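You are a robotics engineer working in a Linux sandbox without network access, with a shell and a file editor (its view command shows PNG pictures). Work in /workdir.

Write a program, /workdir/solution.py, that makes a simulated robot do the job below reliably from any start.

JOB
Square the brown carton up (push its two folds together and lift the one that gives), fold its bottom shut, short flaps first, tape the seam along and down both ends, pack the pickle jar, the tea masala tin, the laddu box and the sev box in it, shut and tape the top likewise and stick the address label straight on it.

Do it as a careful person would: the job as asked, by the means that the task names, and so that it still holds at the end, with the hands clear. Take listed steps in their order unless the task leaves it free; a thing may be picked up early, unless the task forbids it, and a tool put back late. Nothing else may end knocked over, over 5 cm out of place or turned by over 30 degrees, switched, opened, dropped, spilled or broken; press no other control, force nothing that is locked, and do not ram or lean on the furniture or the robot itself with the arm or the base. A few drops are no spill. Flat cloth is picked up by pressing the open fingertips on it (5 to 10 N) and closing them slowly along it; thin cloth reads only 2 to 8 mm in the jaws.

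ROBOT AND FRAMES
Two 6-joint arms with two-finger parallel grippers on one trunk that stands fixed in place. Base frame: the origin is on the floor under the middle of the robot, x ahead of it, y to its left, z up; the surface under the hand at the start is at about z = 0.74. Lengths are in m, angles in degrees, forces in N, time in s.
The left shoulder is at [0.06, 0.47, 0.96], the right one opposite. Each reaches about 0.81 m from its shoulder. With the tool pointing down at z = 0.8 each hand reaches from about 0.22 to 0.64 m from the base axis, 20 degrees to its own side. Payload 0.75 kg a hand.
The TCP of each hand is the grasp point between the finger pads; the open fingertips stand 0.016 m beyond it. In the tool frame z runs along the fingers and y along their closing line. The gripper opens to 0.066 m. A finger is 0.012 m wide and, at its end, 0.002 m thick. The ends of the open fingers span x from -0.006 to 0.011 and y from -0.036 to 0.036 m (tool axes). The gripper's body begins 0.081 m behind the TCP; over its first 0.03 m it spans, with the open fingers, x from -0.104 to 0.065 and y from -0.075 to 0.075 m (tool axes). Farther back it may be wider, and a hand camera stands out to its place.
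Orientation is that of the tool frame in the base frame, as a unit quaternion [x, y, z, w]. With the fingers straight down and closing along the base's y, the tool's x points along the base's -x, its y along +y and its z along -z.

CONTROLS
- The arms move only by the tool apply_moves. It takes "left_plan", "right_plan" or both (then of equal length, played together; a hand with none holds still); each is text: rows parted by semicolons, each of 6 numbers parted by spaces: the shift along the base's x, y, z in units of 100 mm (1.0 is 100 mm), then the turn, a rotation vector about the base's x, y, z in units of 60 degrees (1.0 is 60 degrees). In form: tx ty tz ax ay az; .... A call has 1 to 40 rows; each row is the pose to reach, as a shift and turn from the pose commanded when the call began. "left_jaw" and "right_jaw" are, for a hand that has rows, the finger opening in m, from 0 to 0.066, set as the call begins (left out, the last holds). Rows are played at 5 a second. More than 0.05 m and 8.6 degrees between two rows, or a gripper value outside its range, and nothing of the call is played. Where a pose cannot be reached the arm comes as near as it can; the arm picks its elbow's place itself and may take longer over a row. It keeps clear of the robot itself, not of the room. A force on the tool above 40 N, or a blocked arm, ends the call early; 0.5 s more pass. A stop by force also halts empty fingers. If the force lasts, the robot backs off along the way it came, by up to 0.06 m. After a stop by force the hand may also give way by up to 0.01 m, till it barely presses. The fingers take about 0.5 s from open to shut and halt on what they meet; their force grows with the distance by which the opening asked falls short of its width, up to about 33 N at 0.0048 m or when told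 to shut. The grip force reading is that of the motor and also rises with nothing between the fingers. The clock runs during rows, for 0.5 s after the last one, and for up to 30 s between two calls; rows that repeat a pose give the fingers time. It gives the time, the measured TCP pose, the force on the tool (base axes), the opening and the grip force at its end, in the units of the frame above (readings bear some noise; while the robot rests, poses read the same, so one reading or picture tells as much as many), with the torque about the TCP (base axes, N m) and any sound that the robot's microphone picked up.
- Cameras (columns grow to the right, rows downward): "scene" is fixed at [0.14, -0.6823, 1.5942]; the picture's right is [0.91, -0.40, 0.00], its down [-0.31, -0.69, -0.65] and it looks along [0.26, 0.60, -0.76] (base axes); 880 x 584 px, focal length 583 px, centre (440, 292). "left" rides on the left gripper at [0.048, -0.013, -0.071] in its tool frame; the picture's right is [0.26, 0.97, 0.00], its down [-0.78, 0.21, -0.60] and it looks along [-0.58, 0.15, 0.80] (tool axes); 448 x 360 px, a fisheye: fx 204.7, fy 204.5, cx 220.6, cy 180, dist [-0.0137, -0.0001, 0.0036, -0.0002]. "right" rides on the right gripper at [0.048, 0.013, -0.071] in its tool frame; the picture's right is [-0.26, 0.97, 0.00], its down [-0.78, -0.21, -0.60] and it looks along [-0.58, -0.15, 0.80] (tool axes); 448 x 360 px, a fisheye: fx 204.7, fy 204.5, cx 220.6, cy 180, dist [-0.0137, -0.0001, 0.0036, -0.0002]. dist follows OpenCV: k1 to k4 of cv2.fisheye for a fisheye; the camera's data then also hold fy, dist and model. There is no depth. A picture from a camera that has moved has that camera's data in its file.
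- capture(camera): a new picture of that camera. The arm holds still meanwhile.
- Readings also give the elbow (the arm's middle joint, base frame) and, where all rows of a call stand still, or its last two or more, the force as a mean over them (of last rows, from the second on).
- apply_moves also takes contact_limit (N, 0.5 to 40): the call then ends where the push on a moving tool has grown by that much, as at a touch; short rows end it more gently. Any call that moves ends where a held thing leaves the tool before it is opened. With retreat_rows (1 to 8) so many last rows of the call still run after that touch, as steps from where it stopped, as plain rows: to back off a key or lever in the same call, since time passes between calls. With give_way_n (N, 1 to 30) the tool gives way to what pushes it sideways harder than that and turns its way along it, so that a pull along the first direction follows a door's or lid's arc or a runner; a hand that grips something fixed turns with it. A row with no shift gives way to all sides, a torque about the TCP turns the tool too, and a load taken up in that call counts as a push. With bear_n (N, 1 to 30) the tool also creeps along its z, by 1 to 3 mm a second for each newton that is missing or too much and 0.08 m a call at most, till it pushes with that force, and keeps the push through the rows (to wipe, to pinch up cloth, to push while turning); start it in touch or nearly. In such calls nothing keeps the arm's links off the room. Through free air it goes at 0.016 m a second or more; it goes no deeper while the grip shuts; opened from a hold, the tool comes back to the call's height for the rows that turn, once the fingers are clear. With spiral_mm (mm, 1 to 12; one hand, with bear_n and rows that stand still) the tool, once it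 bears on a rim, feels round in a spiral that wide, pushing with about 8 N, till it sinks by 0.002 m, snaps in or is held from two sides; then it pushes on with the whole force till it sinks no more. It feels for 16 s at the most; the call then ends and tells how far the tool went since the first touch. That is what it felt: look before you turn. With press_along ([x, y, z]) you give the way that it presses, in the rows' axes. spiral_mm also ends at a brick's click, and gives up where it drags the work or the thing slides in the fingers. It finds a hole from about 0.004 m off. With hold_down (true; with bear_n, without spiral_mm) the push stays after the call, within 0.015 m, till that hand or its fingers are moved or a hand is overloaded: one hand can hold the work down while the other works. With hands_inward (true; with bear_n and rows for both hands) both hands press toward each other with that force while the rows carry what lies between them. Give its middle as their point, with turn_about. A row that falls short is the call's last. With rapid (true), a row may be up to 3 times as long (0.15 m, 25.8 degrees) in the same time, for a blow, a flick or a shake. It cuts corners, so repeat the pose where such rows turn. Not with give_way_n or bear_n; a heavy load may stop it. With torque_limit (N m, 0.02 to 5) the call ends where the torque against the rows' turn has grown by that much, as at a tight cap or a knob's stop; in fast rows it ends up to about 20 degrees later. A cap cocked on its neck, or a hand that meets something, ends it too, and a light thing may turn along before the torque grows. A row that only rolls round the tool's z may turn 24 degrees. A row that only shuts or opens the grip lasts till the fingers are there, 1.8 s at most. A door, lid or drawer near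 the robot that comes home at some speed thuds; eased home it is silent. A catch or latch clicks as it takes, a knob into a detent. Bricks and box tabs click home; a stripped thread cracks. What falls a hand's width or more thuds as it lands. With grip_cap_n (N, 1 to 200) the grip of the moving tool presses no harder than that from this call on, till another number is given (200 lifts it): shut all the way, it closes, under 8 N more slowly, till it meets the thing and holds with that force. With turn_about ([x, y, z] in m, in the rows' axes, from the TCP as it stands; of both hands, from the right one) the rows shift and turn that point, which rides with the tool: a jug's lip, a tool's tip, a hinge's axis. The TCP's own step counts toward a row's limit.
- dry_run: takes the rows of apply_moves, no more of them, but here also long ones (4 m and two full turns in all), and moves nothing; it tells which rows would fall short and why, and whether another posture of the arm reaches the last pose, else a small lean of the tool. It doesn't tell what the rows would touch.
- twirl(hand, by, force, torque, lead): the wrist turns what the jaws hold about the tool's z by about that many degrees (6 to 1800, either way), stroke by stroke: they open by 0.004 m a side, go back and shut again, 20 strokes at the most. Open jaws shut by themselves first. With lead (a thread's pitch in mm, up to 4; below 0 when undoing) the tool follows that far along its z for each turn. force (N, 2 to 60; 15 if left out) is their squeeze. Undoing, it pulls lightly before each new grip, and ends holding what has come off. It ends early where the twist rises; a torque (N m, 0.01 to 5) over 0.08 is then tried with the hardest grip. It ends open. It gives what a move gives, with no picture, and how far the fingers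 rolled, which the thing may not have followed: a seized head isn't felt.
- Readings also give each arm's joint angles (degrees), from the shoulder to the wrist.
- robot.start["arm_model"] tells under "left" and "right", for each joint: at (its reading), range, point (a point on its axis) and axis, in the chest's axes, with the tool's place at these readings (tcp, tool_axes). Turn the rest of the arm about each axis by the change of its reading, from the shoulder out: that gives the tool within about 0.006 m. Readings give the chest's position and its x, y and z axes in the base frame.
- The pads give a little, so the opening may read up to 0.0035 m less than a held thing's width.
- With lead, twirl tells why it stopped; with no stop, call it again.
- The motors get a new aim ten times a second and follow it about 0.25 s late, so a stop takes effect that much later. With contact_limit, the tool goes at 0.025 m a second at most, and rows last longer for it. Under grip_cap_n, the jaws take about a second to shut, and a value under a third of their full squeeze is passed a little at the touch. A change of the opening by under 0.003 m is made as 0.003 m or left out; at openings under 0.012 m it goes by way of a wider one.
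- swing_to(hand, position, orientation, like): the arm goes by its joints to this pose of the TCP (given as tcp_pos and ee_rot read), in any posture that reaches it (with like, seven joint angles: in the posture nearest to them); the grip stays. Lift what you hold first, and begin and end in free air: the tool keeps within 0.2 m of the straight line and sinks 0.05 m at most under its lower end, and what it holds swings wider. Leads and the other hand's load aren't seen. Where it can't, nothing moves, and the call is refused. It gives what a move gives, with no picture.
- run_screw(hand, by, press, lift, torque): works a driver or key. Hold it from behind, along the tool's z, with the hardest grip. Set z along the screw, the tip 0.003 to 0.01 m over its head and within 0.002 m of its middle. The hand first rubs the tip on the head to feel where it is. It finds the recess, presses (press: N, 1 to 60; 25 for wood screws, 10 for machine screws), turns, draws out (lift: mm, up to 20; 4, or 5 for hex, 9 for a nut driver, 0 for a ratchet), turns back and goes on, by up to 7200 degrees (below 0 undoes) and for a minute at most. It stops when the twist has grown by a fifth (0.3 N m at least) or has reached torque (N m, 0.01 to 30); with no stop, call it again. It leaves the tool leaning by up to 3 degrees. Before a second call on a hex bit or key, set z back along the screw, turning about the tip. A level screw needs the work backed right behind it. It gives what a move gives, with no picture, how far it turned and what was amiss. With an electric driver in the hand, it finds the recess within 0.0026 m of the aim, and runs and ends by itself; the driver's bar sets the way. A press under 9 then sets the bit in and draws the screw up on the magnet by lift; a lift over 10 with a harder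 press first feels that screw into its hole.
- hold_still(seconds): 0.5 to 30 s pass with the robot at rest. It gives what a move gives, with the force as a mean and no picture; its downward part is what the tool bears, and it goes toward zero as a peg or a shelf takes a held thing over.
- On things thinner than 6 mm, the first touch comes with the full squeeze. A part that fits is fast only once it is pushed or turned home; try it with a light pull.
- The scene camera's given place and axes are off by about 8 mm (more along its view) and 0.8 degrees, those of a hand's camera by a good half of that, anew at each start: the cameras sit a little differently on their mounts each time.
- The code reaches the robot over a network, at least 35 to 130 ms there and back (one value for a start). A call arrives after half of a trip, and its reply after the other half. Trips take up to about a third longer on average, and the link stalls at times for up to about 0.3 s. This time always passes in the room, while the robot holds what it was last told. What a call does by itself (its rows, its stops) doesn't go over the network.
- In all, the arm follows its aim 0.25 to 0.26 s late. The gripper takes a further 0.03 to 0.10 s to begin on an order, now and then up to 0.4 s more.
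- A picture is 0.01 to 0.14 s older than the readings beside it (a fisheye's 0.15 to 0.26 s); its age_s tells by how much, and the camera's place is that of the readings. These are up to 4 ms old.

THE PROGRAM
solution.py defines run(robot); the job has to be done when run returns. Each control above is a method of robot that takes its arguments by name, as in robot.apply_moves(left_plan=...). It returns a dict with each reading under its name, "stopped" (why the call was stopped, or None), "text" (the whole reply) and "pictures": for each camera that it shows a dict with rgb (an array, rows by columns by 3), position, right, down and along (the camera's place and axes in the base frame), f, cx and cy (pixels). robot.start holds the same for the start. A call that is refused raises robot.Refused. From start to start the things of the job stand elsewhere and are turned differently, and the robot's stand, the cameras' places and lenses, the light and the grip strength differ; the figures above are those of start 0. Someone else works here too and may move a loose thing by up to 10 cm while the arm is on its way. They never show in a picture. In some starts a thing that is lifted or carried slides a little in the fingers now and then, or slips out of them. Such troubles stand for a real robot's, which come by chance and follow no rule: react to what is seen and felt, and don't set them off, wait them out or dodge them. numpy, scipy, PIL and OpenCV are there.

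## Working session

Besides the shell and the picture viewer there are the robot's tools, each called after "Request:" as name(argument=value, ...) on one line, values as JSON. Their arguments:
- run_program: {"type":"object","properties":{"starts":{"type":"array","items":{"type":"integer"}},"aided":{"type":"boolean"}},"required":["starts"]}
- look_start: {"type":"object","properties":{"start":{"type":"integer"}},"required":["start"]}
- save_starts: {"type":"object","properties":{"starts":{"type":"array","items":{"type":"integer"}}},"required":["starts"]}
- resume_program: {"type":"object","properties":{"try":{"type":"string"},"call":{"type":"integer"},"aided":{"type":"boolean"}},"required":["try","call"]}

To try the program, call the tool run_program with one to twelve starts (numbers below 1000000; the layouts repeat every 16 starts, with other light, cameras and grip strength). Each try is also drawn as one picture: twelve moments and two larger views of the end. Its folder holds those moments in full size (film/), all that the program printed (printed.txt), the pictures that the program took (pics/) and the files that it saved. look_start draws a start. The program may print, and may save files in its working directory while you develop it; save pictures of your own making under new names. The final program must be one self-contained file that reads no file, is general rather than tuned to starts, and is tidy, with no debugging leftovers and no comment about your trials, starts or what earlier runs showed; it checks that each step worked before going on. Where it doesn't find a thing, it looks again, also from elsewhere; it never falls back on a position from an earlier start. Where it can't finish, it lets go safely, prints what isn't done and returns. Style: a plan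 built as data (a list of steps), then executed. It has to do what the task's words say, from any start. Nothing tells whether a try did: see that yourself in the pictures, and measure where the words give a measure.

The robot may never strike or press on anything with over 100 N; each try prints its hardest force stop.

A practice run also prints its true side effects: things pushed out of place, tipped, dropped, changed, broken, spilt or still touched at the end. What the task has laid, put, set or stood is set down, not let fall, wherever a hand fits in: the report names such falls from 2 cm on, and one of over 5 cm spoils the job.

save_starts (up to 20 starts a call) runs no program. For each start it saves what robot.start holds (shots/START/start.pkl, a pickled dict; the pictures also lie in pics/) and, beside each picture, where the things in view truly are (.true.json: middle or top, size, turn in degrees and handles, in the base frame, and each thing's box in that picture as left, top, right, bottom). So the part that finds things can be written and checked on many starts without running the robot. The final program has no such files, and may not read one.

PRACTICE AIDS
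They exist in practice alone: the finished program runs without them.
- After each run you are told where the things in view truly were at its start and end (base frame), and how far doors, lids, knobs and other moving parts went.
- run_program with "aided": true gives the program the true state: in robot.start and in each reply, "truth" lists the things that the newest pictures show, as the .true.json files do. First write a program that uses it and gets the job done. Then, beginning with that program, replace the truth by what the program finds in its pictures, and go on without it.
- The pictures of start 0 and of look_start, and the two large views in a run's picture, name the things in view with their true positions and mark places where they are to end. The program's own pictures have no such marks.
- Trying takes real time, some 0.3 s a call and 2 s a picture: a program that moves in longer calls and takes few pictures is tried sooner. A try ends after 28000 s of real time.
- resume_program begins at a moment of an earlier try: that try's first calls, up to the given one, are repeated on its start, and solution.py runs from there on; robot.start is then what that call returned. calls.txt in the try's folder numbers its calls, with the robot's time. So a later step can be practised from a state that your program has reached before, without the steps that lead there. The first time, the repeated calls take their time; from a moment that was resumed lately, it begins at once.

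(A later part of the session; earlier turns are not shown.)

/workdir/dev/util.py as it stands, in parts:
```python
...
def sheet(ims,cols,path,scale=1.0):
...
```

View /workdir/tmp/a.png

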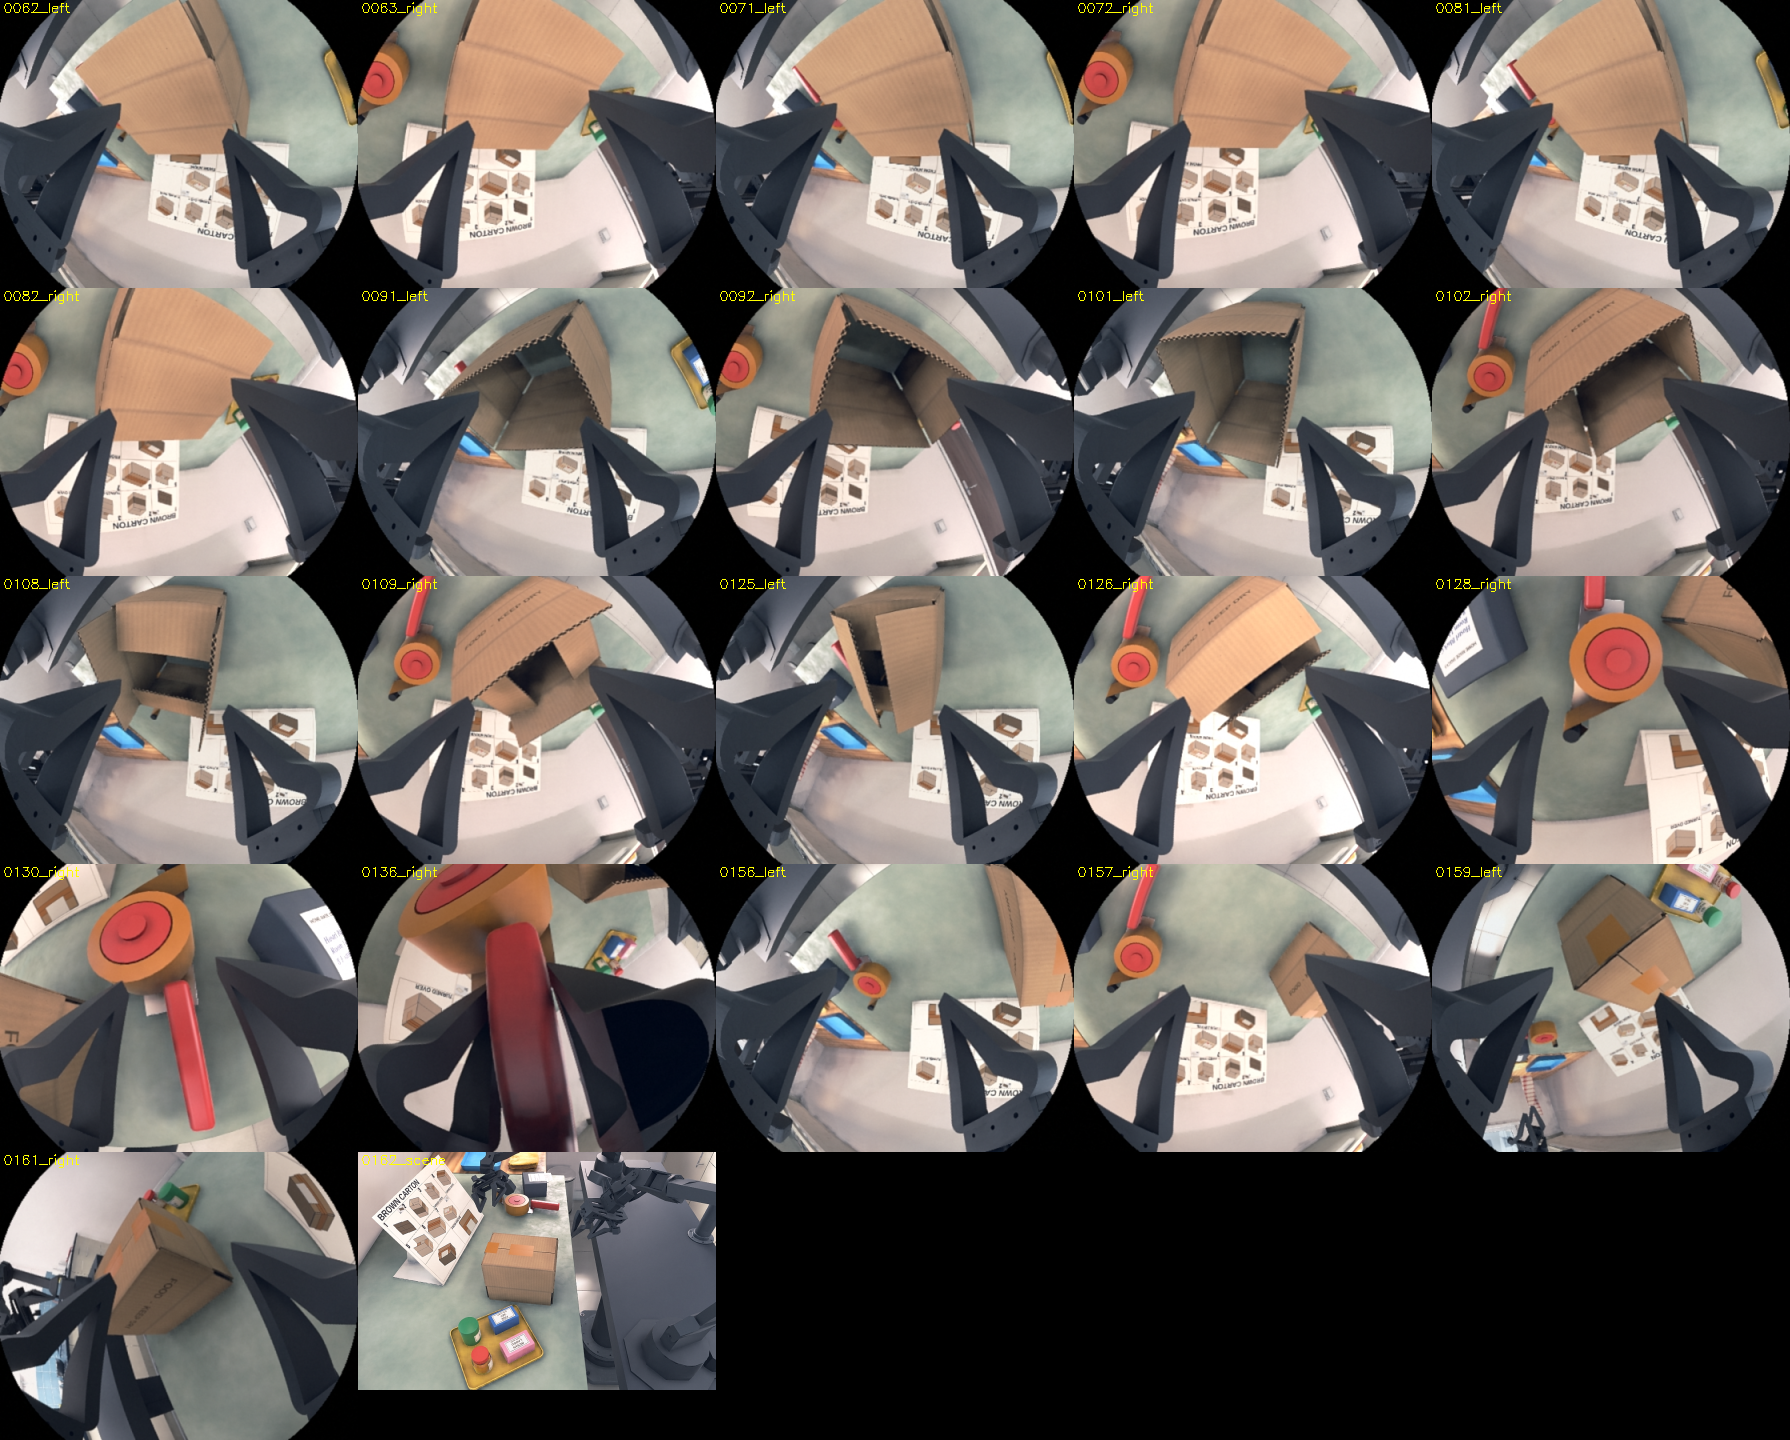

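```bash
cd /workdir; ls runs/062_start1 runs/062_start1/film; sed -n '136,152p' runs/062_start1/calls.txt | cut -c1-100; python3 - <<'E'
import sys; sys.path.insert(0,'dev')
from util import *
f=sorted(glob.glob('runs/062_start1/film/*'))
print(Image.open(f[0]).size)
sheet(f[8:12],2,'tmp/a.png',1.0)
E
```

```text
runs/062_start1:
calls.txt
film
film.png
log.pkl
log.txt
pics
printed.txt
solution.py
state_102.pkl
state_109.pkl
state_126.pkl
state_161.pkl
state_40.pkl
state_72.pkl
state_92.pkl
v

runs/062_start1/film:
00_59s.png
01_77s.png
02_88s.png
03_108s.png
04_138s.png
05_159s.png
06_192s.png
07_215s.png
08_257s.png
09_303s.png
10_342s.png
11_361s.png
136 286.4 s capture
137 288.8 s apply_moves
138 291.4 s apply_moves
139 292.6 s apply_moves
140 296.5 s apply_moves
141 301.3 s apply_moves
142 303.1 s apply_moves
143 309.2 s apply_moves
144 311.2 s apply_moves
145 317.1 s apply_moves
146 322.5 s apply_moves
147 326.9 s apply_moves
148 328.3 s apply_moves
149 331.6 s apply_moves
150 332.9 s apply_moves
151 339.0 s apply_moves
152 342.1 s apply_moves
(640, 400)
```

View /workdir/tmp/a.png

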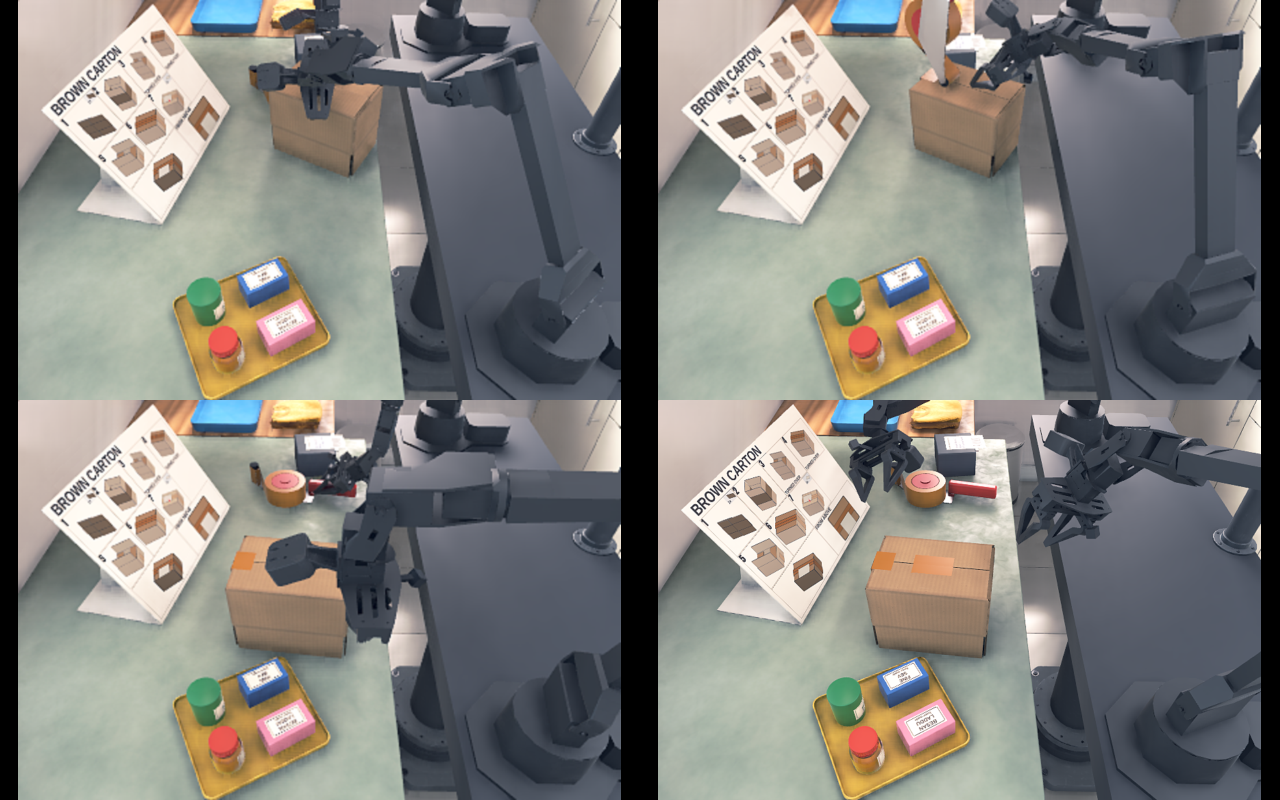

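```bash
cd /workdir; ls; wc -l src/* dev/*.py
```

```text
dev
old
pics
runs
shots
solution.py
src
start0
tmp
   234 src/a_base.py
   110 src/b_arm.py
   283 src/c_rig.py
   142 src/d_sight.py
   134 src/e_flat.py
    86 src/f_carton.py
    70 src/g_things.py
   167 src/h_job.py
   160 src/i_square.py
   102 src/j_carry.py
   123 src/k_flaps.py
   147 src/l_tape.py
   135 src/m_pack.py
    67 src/z_plan.py
     3 dev/ed.py
    43 dev/fake.py
   214 dev/harness.py
    15 dev/lay2.py
    12 dev/mk.py
    19 dev/show.py
     8 dev/t_col.py
    18 dev/t_station.py
     7 dev/t_station2.py
    17 dev/t_things.py
    71 dev/util.py
  2387 total
```

```bash
cd /workdir; cat src/a_base.py src/b_arm.py
```

```text
"""Squares up a flat carton, tapes its bottom, packs it, tapes its top and labels it."""
from collections import namedtuple
from functools import cached_property
from itertools import product

import cv2
import numpy as np
from scipy import ndimage
from scipy.optimize import least_squares
from scipy.spatial.transform import Rotation

TABLE = 0.74
X, Y, Z = np.eye(3)
HANDS = ("left", "right")


class Failure(Exception):
    """A step did not work and could not be put right."""


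# ---------------------------------------------------------------- geometry

def vec(*values):
    return np.array(values, float)


def unit(v):
    return np.asarray(v, float) / np.linalg.norm(v)


def cos_sin(degrees):
    return np.cos(np.radians(degrees)), np.sin(np.radians(degrees))


def ramp(value, low, high):
    return np.clip((value - low) / (high - low), 0, 1)


def rotation(vector):
    return cv2.Rodrigues(np.array(vector, float))[0]


def turn(axis, degrees):
    return rotation(unit(axis) * np.radians(degrees))


def rotvec(matrix):
    return Rotation.from_matrix(matrix).as_rotvec()


def wrap(degrees, period=360.0):
    return (degrees + period / 2) % period - period / 2


def heading(v):
    return np.degrees(np.arctan2(v[1], v[0]))


class Pose:
    """A rigid frame: origin p and axes R (columns)."""

    def __init__(self, p=(0, 0, 0), R=None):
        self.p = np.array(p, float)
        self.R = np.eye(3) if R is None else np.array(R, float)

    def __matmul__(self, other):
        if isinstance(other, Pose):
            return Pose(self.p + self.R @ other.p, self.R @ other.R)
        return np.asarray(other, float) @ self.R.T + self.p

    def inv(self):
        return Pose(-self.R.T @ self.p, self.R.T)

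    def shifted(self, by):
        return Pose(self.p + by, self.R)

    def ahead(self, distance):
        return Pose(self.p + distance * self.R[:, 2], self.R)

    def turned(self, axis, degrees, about=None):
        about = self.p if about is None else about
        R = turn(axis, degrees)
        return Pose(about + R @ (self.p - about), R @ self.R)

    def nudged(self, six):
        return Pose(self.p + six[:3], rotation(six[3:6]) @ self.R)

    def to(self, other):
        return np.r_[other.p - self.p, rotvec(other.R @ self.R.T)]

    def gap(self, other):
        six = self.to(other)
        return np.linalg.norm(six[:3]), np.degrees(np.linalg.norm(six[3:]))


def flat_pose(x, y, yaw, z=TABLE):
    return Pose((x, y, z), turn(Z, yaw))


def tool(point, along, closing):
    """The tool frame at a point, its fingers along one direction and closing along another."""
    z = unit(along)
    y = unit(closing - np.dot(closing, z) * z)
    return Pose(point, np.column_stack([np.cross(y, z), y, z]))


class Solid:
    """A block, or a cylinder about its z, and the colour by which it is known in pictures."""

    SQUARE = np.array([(1, 1), (-1, 1), (-1, -1), (1, -1)])
    CIRCLE = 1.008 * np.column_stack(cos_sin(np.arange(0, 360, 18)))

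    def __init__(self, pose, half, cylinder=False, colour=None):
        self.pose, self.half, self.cylinder, self.colour = pose, np.array(half, float), cylinder, colour

    def placed(self, pose):
        return Solid(pose @ self.pose, self.half, self.cylinder, self.colour)

    def ring(self):
        """The corners of its cross-section."""
        return self.half[:2] * (self.CIRCLE if self.cylinder else self.SQUARE)

    def corners(self):
        ring = self.ring()
        return self.pose @ np.column_stack([np.tile(ring, (2, 1)), np.repeat([-self.half[2], self.half[2]], len(ring))])

    def distance(self, points):
        local = np.abs((points - self.pose.p) @ self.pose.R)
        if self.cylinder:
            local[..., 0], local[..., 1] = np.hypot(local[..., 0], local[..., 1]), 0
        out = local - self.half
        return np.linalg.norm(np.maximum(out, 0), axis=-1) + np.minimum(out.max(-1), 0)

    def range(self, eye, rays):
        """How far each ray from the eye runs till it meets the solid."""
        half = self.half * ((0.85, 0.85, 1) if self.cylinder else 1)
        start, along = self.pose.inv() @ eye, rays @ self.pose.R + 1e-12
        crossings = np.stack([-half - start, half - start])[:, None] / along
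        enter, leave = crossings.min(0).max(-1), crossings.max(0).min(-1)
        return np.where((enter < leave) & (enter > 0), enter, np.inf)

    def outline(self, eye, pitch):
        """Marks, in the solid's own frame, along the edges that bound it as it is seen from the eye."""
        ring, height, eye = self.ring(), self.half[2], self.pose.inv() @ eye
        sides = np.roll(ring, -1, 0) - ring
        facing = ((eye[:2] - ring) * sides[:, ::-1]) @ (1, -1) > 0
        edges = [(vec(*corner, end * height), vec(*side, 0)) for end in (-1, 1)
                 for corner, side, seen in zip(ring, sides, facing) if seen != (end * eye[2] > height)]
        edges += [(vec(*corner, -height), 2 * height * Z) for corner in ring[facing != np.roll(facing, 1)]]
        marks = []
        for start, run in edges:
            length = np.linalg.norm(run)
            count = int(length / pitch + 1) if length > 0.005 else 0
            marks += [(point, run / length, -point) for point in start + np.outer(np.arange(count) + 0.5, run) / max(count, 1)]
        return np.array(marks).reshape(-1, 3, 3)


def block(middle, size, colour=None):
    return Solid(Pose(middle), np.array(size) / 2, colour=colour)


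def drum(middle, radius, height, colour=None):
    return Solid(Pose(middle), (radius, radius, height / 2), True, colour)


# ---------------------------------------------------------------- cameras

class View:
    """A picture with its lens and the pose of its camera."""

    def __init__(self, picture):
        self.rgb = np.asarray(picture["rgb"])
        axes = np.column_stack([picture["right"], picture["down"], picture["along"]])
        self.pose = Pose(picture["position"], Rotation.from_matrix(axes).as_matrix())
        self.focal = vec(picture["f"], picture.get("fy", picture["f"]))
        self.centre = vec(picture["cx"], picture["cy"]) - 0.5
        self.dist = np.asarray(picture["dist"]) if picture.get("model") == "fisheye" else None
        rim = cv2.morphologyEx((self.rgb.max(2) < 14).astype(np.uint8), cv2.MORPH_OPEN, np.ones((9, 9), np.uint8))
        self.hidden = cv2.dilate(np.pad(rim[1:-1, 1:-1], 1, constant_values=1), np.ones((7, 7), np.uint8))
        self.evidences = {}

    @cached_property
    def colours(self):
        return colour_maps(self.rgb)

    def evidence(self, colour):
        """At half size: above 0 where the picture has that colour, below it where not, and about 0 where it is hidden."""
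        if colour not in self.evidences:
            likeness = self.colours[colour]
            if colour in ("pink", "blue", "white"):
                likeness = np.maximum(likeness, filled(likeness > 0.4))
            full = np.where(self.hidden, -0.1, np.clip(2.5 * likeness - 0.7, -0.7, 1)).astype(np.float32)
            self.evidences[colour] = cv2.resize(full, None, fx=0.5, fy=0.5, interpolation=cv2.INTER_AREA)
        return self.evidences[colour]

    def shows(self, pixels):
        return sample(self.hidden, pixels) == 0

    def hide(self, balls):
        """Marks the part of the picture that balls (x, y, z and radius) cover as hidden."""
        for *middle, radius in balls:
            ray = middle - self.pose.p
            distance = np.linalg.norm(ray)
            if distance > 1.2 * radius and ray @ self.pose.R[:, 2] > 0:
                across = tool(middle, ray, np.cross(ray, vec(0.36, 0.48, 0.8)))
                rim = across @ np.column_stack([Solid.CIRCLE * radius / np.sqrt(1 - (radius / distance) ** 2), np.zeros(20)])
                cv2.fillPoly(self.hidden, [np.clip(self.project(rim), -3e3, 3e3).round().astype(np.int32)], 1)

    def _bend(self, angle):
        return angle * (1 + sum(k * angle ** (2 * i + 2) for i, k in enumerate(self.dist)))

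    def project(self, points, pose=None):
        q = (pose or self.pose).inv() @ points
        if self.dist is None:
            return q[..., :2] / np.maximum(q[..., 2:], 1e-3) * self.focal + self.centre
        r = np.maximum(np.linalg.norm(q[..., :2], axis=-1, keepdims=True), 1e-9)
        angle = np.minimum(np.arctan2(r, q[..., 2:]), 1.7)
        return q[..., :2] / r * self._bend(angle) * self.focal + self.centre

    def rays(self, pixels):
        m = (np.asarray(pixels, float) - self.centre) / self.focal
        if self.dist is None:
            d = np.concatenate([m, np.ones_like(m[..., :1])], -1)
        else:
            r = np.maximum(np.linalg.norm(m, axis=-1, keepdims=True), 1e-9)
            angle = r.copy()
            for _ in range(5):
                angle += r - self._bend(angle)
            d = np.concatenate([m / r * np.sin(angle), np.cos(angle)], -1)
        return (d / np.linalg.norm(d, axis=-1, keepdims=True)) @ self.pose.R.T

    def on_level(self, pixels, z):
        d = self.rays(pixels)
        return self.pose.p + d * (z - self.pose.p[2]) / np.minimum(d[..., 2:], -1e-3)


# ---------------------------------------------------------------- arms

UPPER_ARM, FOREARM, HAND_LENGTH = vec(0.05955, 0, 0.3), 0.3, 0.1997
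JOINT_RANGE = np.array([[-175, 175], [-104, 70], [2, 178], [-175, 175], [-105, 126], [-175, 175]], float)
TOOL_AXES = np.column_stack([-Z, Y, X])
SIDE = {"left": 1.0, "right": -1.0}
HAND_CORNERS = np.array([(x, y, z) for x in (-0.104, 0.065) for y in (-0.075, 0.075) for z in (-0.081, -0.16)]
                        + [(0, -0.036, 0.016), (0, 0.036, 0.016)])


def other(hand):
    return HANDS[1 - HANDS.index(hand)]


def shoulder(hand):
    return vec(0.06, 0.47 * SIDE[hand], 0.96)


def chain(hand, q):
    """The points and axes of the six joints, and the tool's pose, at joint angles q."""
    s = -SIDE[hand]
    R = turn(Z, s * q[0])
    axes = [s * Z, R[:, 1], R[:, 1]]
    R = R @ turn(Y, q[1])
    elbow = shoulder(hand) + R @ UPPER_ARM
    R = R @ turn(Y, q[2] - 90)
    wrist = elbow + FOREARM * R[:, 0]
    axes.append(s * R[:, 0])
    R = R @ turn(X, s * q[3])
    axes.append(R[:, 1])
    R = R @ turn(Y, q[4]) @ turn(X, s * q[5])
    axes.append(s * R[:, 0])
    points = np.array([shoulder(hand)] * 2 + [elbow] + [wrist] * 3)
    return points, np.array(axes), Pose(wrist + HAND_LENGTH * R[:, 0], R @ TOOL_AXES)


def joints_for(hand, pose):
    """Joint angles for a tool pose, with the wrist bent forward, and the reach to spare."""
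    s = -SIDE[hand]
    d = pose.p - HAND_LENGTH * pose.R[:, 2] - shoulder(hand)
    upper = np.linalg.norm(UPPER_ARM)
    spare = upper + FOREARM - np.linalg.norm(d)
    span = min(np.linalg.norm(d), upper + FOREARM - 1e-6)
    lean = np.degrees(np.arctan2(UPPER_ARM[0], UPPER_ARM[2]))
    rise = np.degrees(np.arctan2(d[2], np.hypot(d[0], d[1])))
    at_shoulder = np.degrees(np.arccos((upper ** 2 + span ** 2 - FOREARM ** 2) / (2 * upper * span)))
    at_elbow = np.degrees(np.arccos((upper ** 2 + FOREARM ** 2 - span ** 2) / (2 * upper * FOREARM)))
    arm = [s * heading(d), 90 - rise - at_shoulder - lean, 180 - at_elbow + lean]
    W = (turn(Z, heading(d)) @ turn(Y, arm[1] + arm[2] - 90)).T @ pose.R @ TOOL_AXES.T
    roll, twist = np.degrees(np.arctan2(W[1, 0], -W[2, 0])), np.degrees(np.arctan2(W[0, 1], W[0, 2]))
    bend = np.degrees(np.arccos(np.clip(W[0, 0], -1, 1)))
    return vec(*arm, s * roll, bend, s * twist), spare


def jacobian(hand, q, point=None):
    """How a point of the tool shifts and turns per degree of each joint."""
    points, axes, pose = chain(hand, q)
    return np.radians(np.c_[np.cross(axes, (pose.p if point is None else point) - points), axes].T)


class ArmErrors:
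    """What lies between an arm's readings and the truth: the joints' zeros and the camera's seat."""

    SPREAD = np.r_[1.5, 0.4, 0.6, 3.0, 3.0, 4.0, [0.004] * 3, [0.008] * 3]

    def __init__(self, hand, values=None):
        self.hand = hand
        self.values = np.zeros(12) if values is None else values

    def true_pose(self, read, q):
        return chain(self.hand, q + self.values[:6])[2] @ chain(self.hand, q)[2].inv() @ read

    def read_pose(self, pose, q):
        return chain(self.hand, q - self.values[:6])[2] @ chain(self.hand, q)[2].inv() @ pose

    def true_camera(self, read, q):
        nominal = chain(self.hand, q)[2]
        return chain(self.hand, q + self.values[:6])[2] @ (nominal.inv() @ read).nudged(self.values[6:])


# ---------------------------------------------------------------- room to move

FINGER_BALLS = [(0.002, 0.001, 0.012, 0.005)] + [
    (side * x, y, z, radius) for side in (-1, 1) for x, y, z, radius in
    ((0.005, 0.004, 0.0, 0.006), (0.01, 0.007, -0.017, 0.009), (0.016, 0.011, -0.04, 0.012), (0.014, 0.012, -0.063, 0.014))]
BODY_BALLS = ([(x, y, -0.098, 0.018) for x in (-0.012, 0.012) for y in (-0.058, -0.03, 0, 0.03, 0.058)]
              + [(0, 0, -0.125, 0.035), (0, 0, -0.16, 0.037), (0, 0, -0.2, 0.044)] + [(-0.045, 0, -0.125, 0.02)]
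              + [(-0.081, y, z, 0.023) for y in (-0.008, 0.008) for z in (-0.104, -0.135)])
FINGERS = 2 * len(FINGER_BALLS)


def hand_balls(hand, width):
    """Balls (x, y, z and radius, in the tool's frame) that cover a hand; those of the fingers come first."""
    fingers = [(x, side * (y + width / 2), z, radius) for side in (-1, 1) for x, y, z, radius in FINGER_BALLS]
    return np.array(fingers + BODY_BALLS + [(0.05, -0.013 * SIDE[hand], z, 0.017) for z in (-0.083, -0.1)])


def arm_balls(hand, q, on_tool):
    points, _, pose = chain(hand, q)
    links = [(*(points[0] + t * (points[2] - points[0])), 0.045) for t in (0.6, 0.8, 1.0)]
    links += [(*(points[2] + t * (points[3] - points[2])), 0.036) for t in np.arange(1, 7) / 7]
    return np.r_[np.c_[pose @ on_tool[:, :3], on_tool[:, 3]], links]


def apart(a, b):
    """The least gap between two sets of balls, or between each pair of two series of sets."""
    gaps = np.linalg.norm(a[..., :, None, :3] - b[..., None, :, :3], axis=-1) - a[..., :, None, 3] - b[..., None, :, 3]
    return gaps.min((-1, -2))
```

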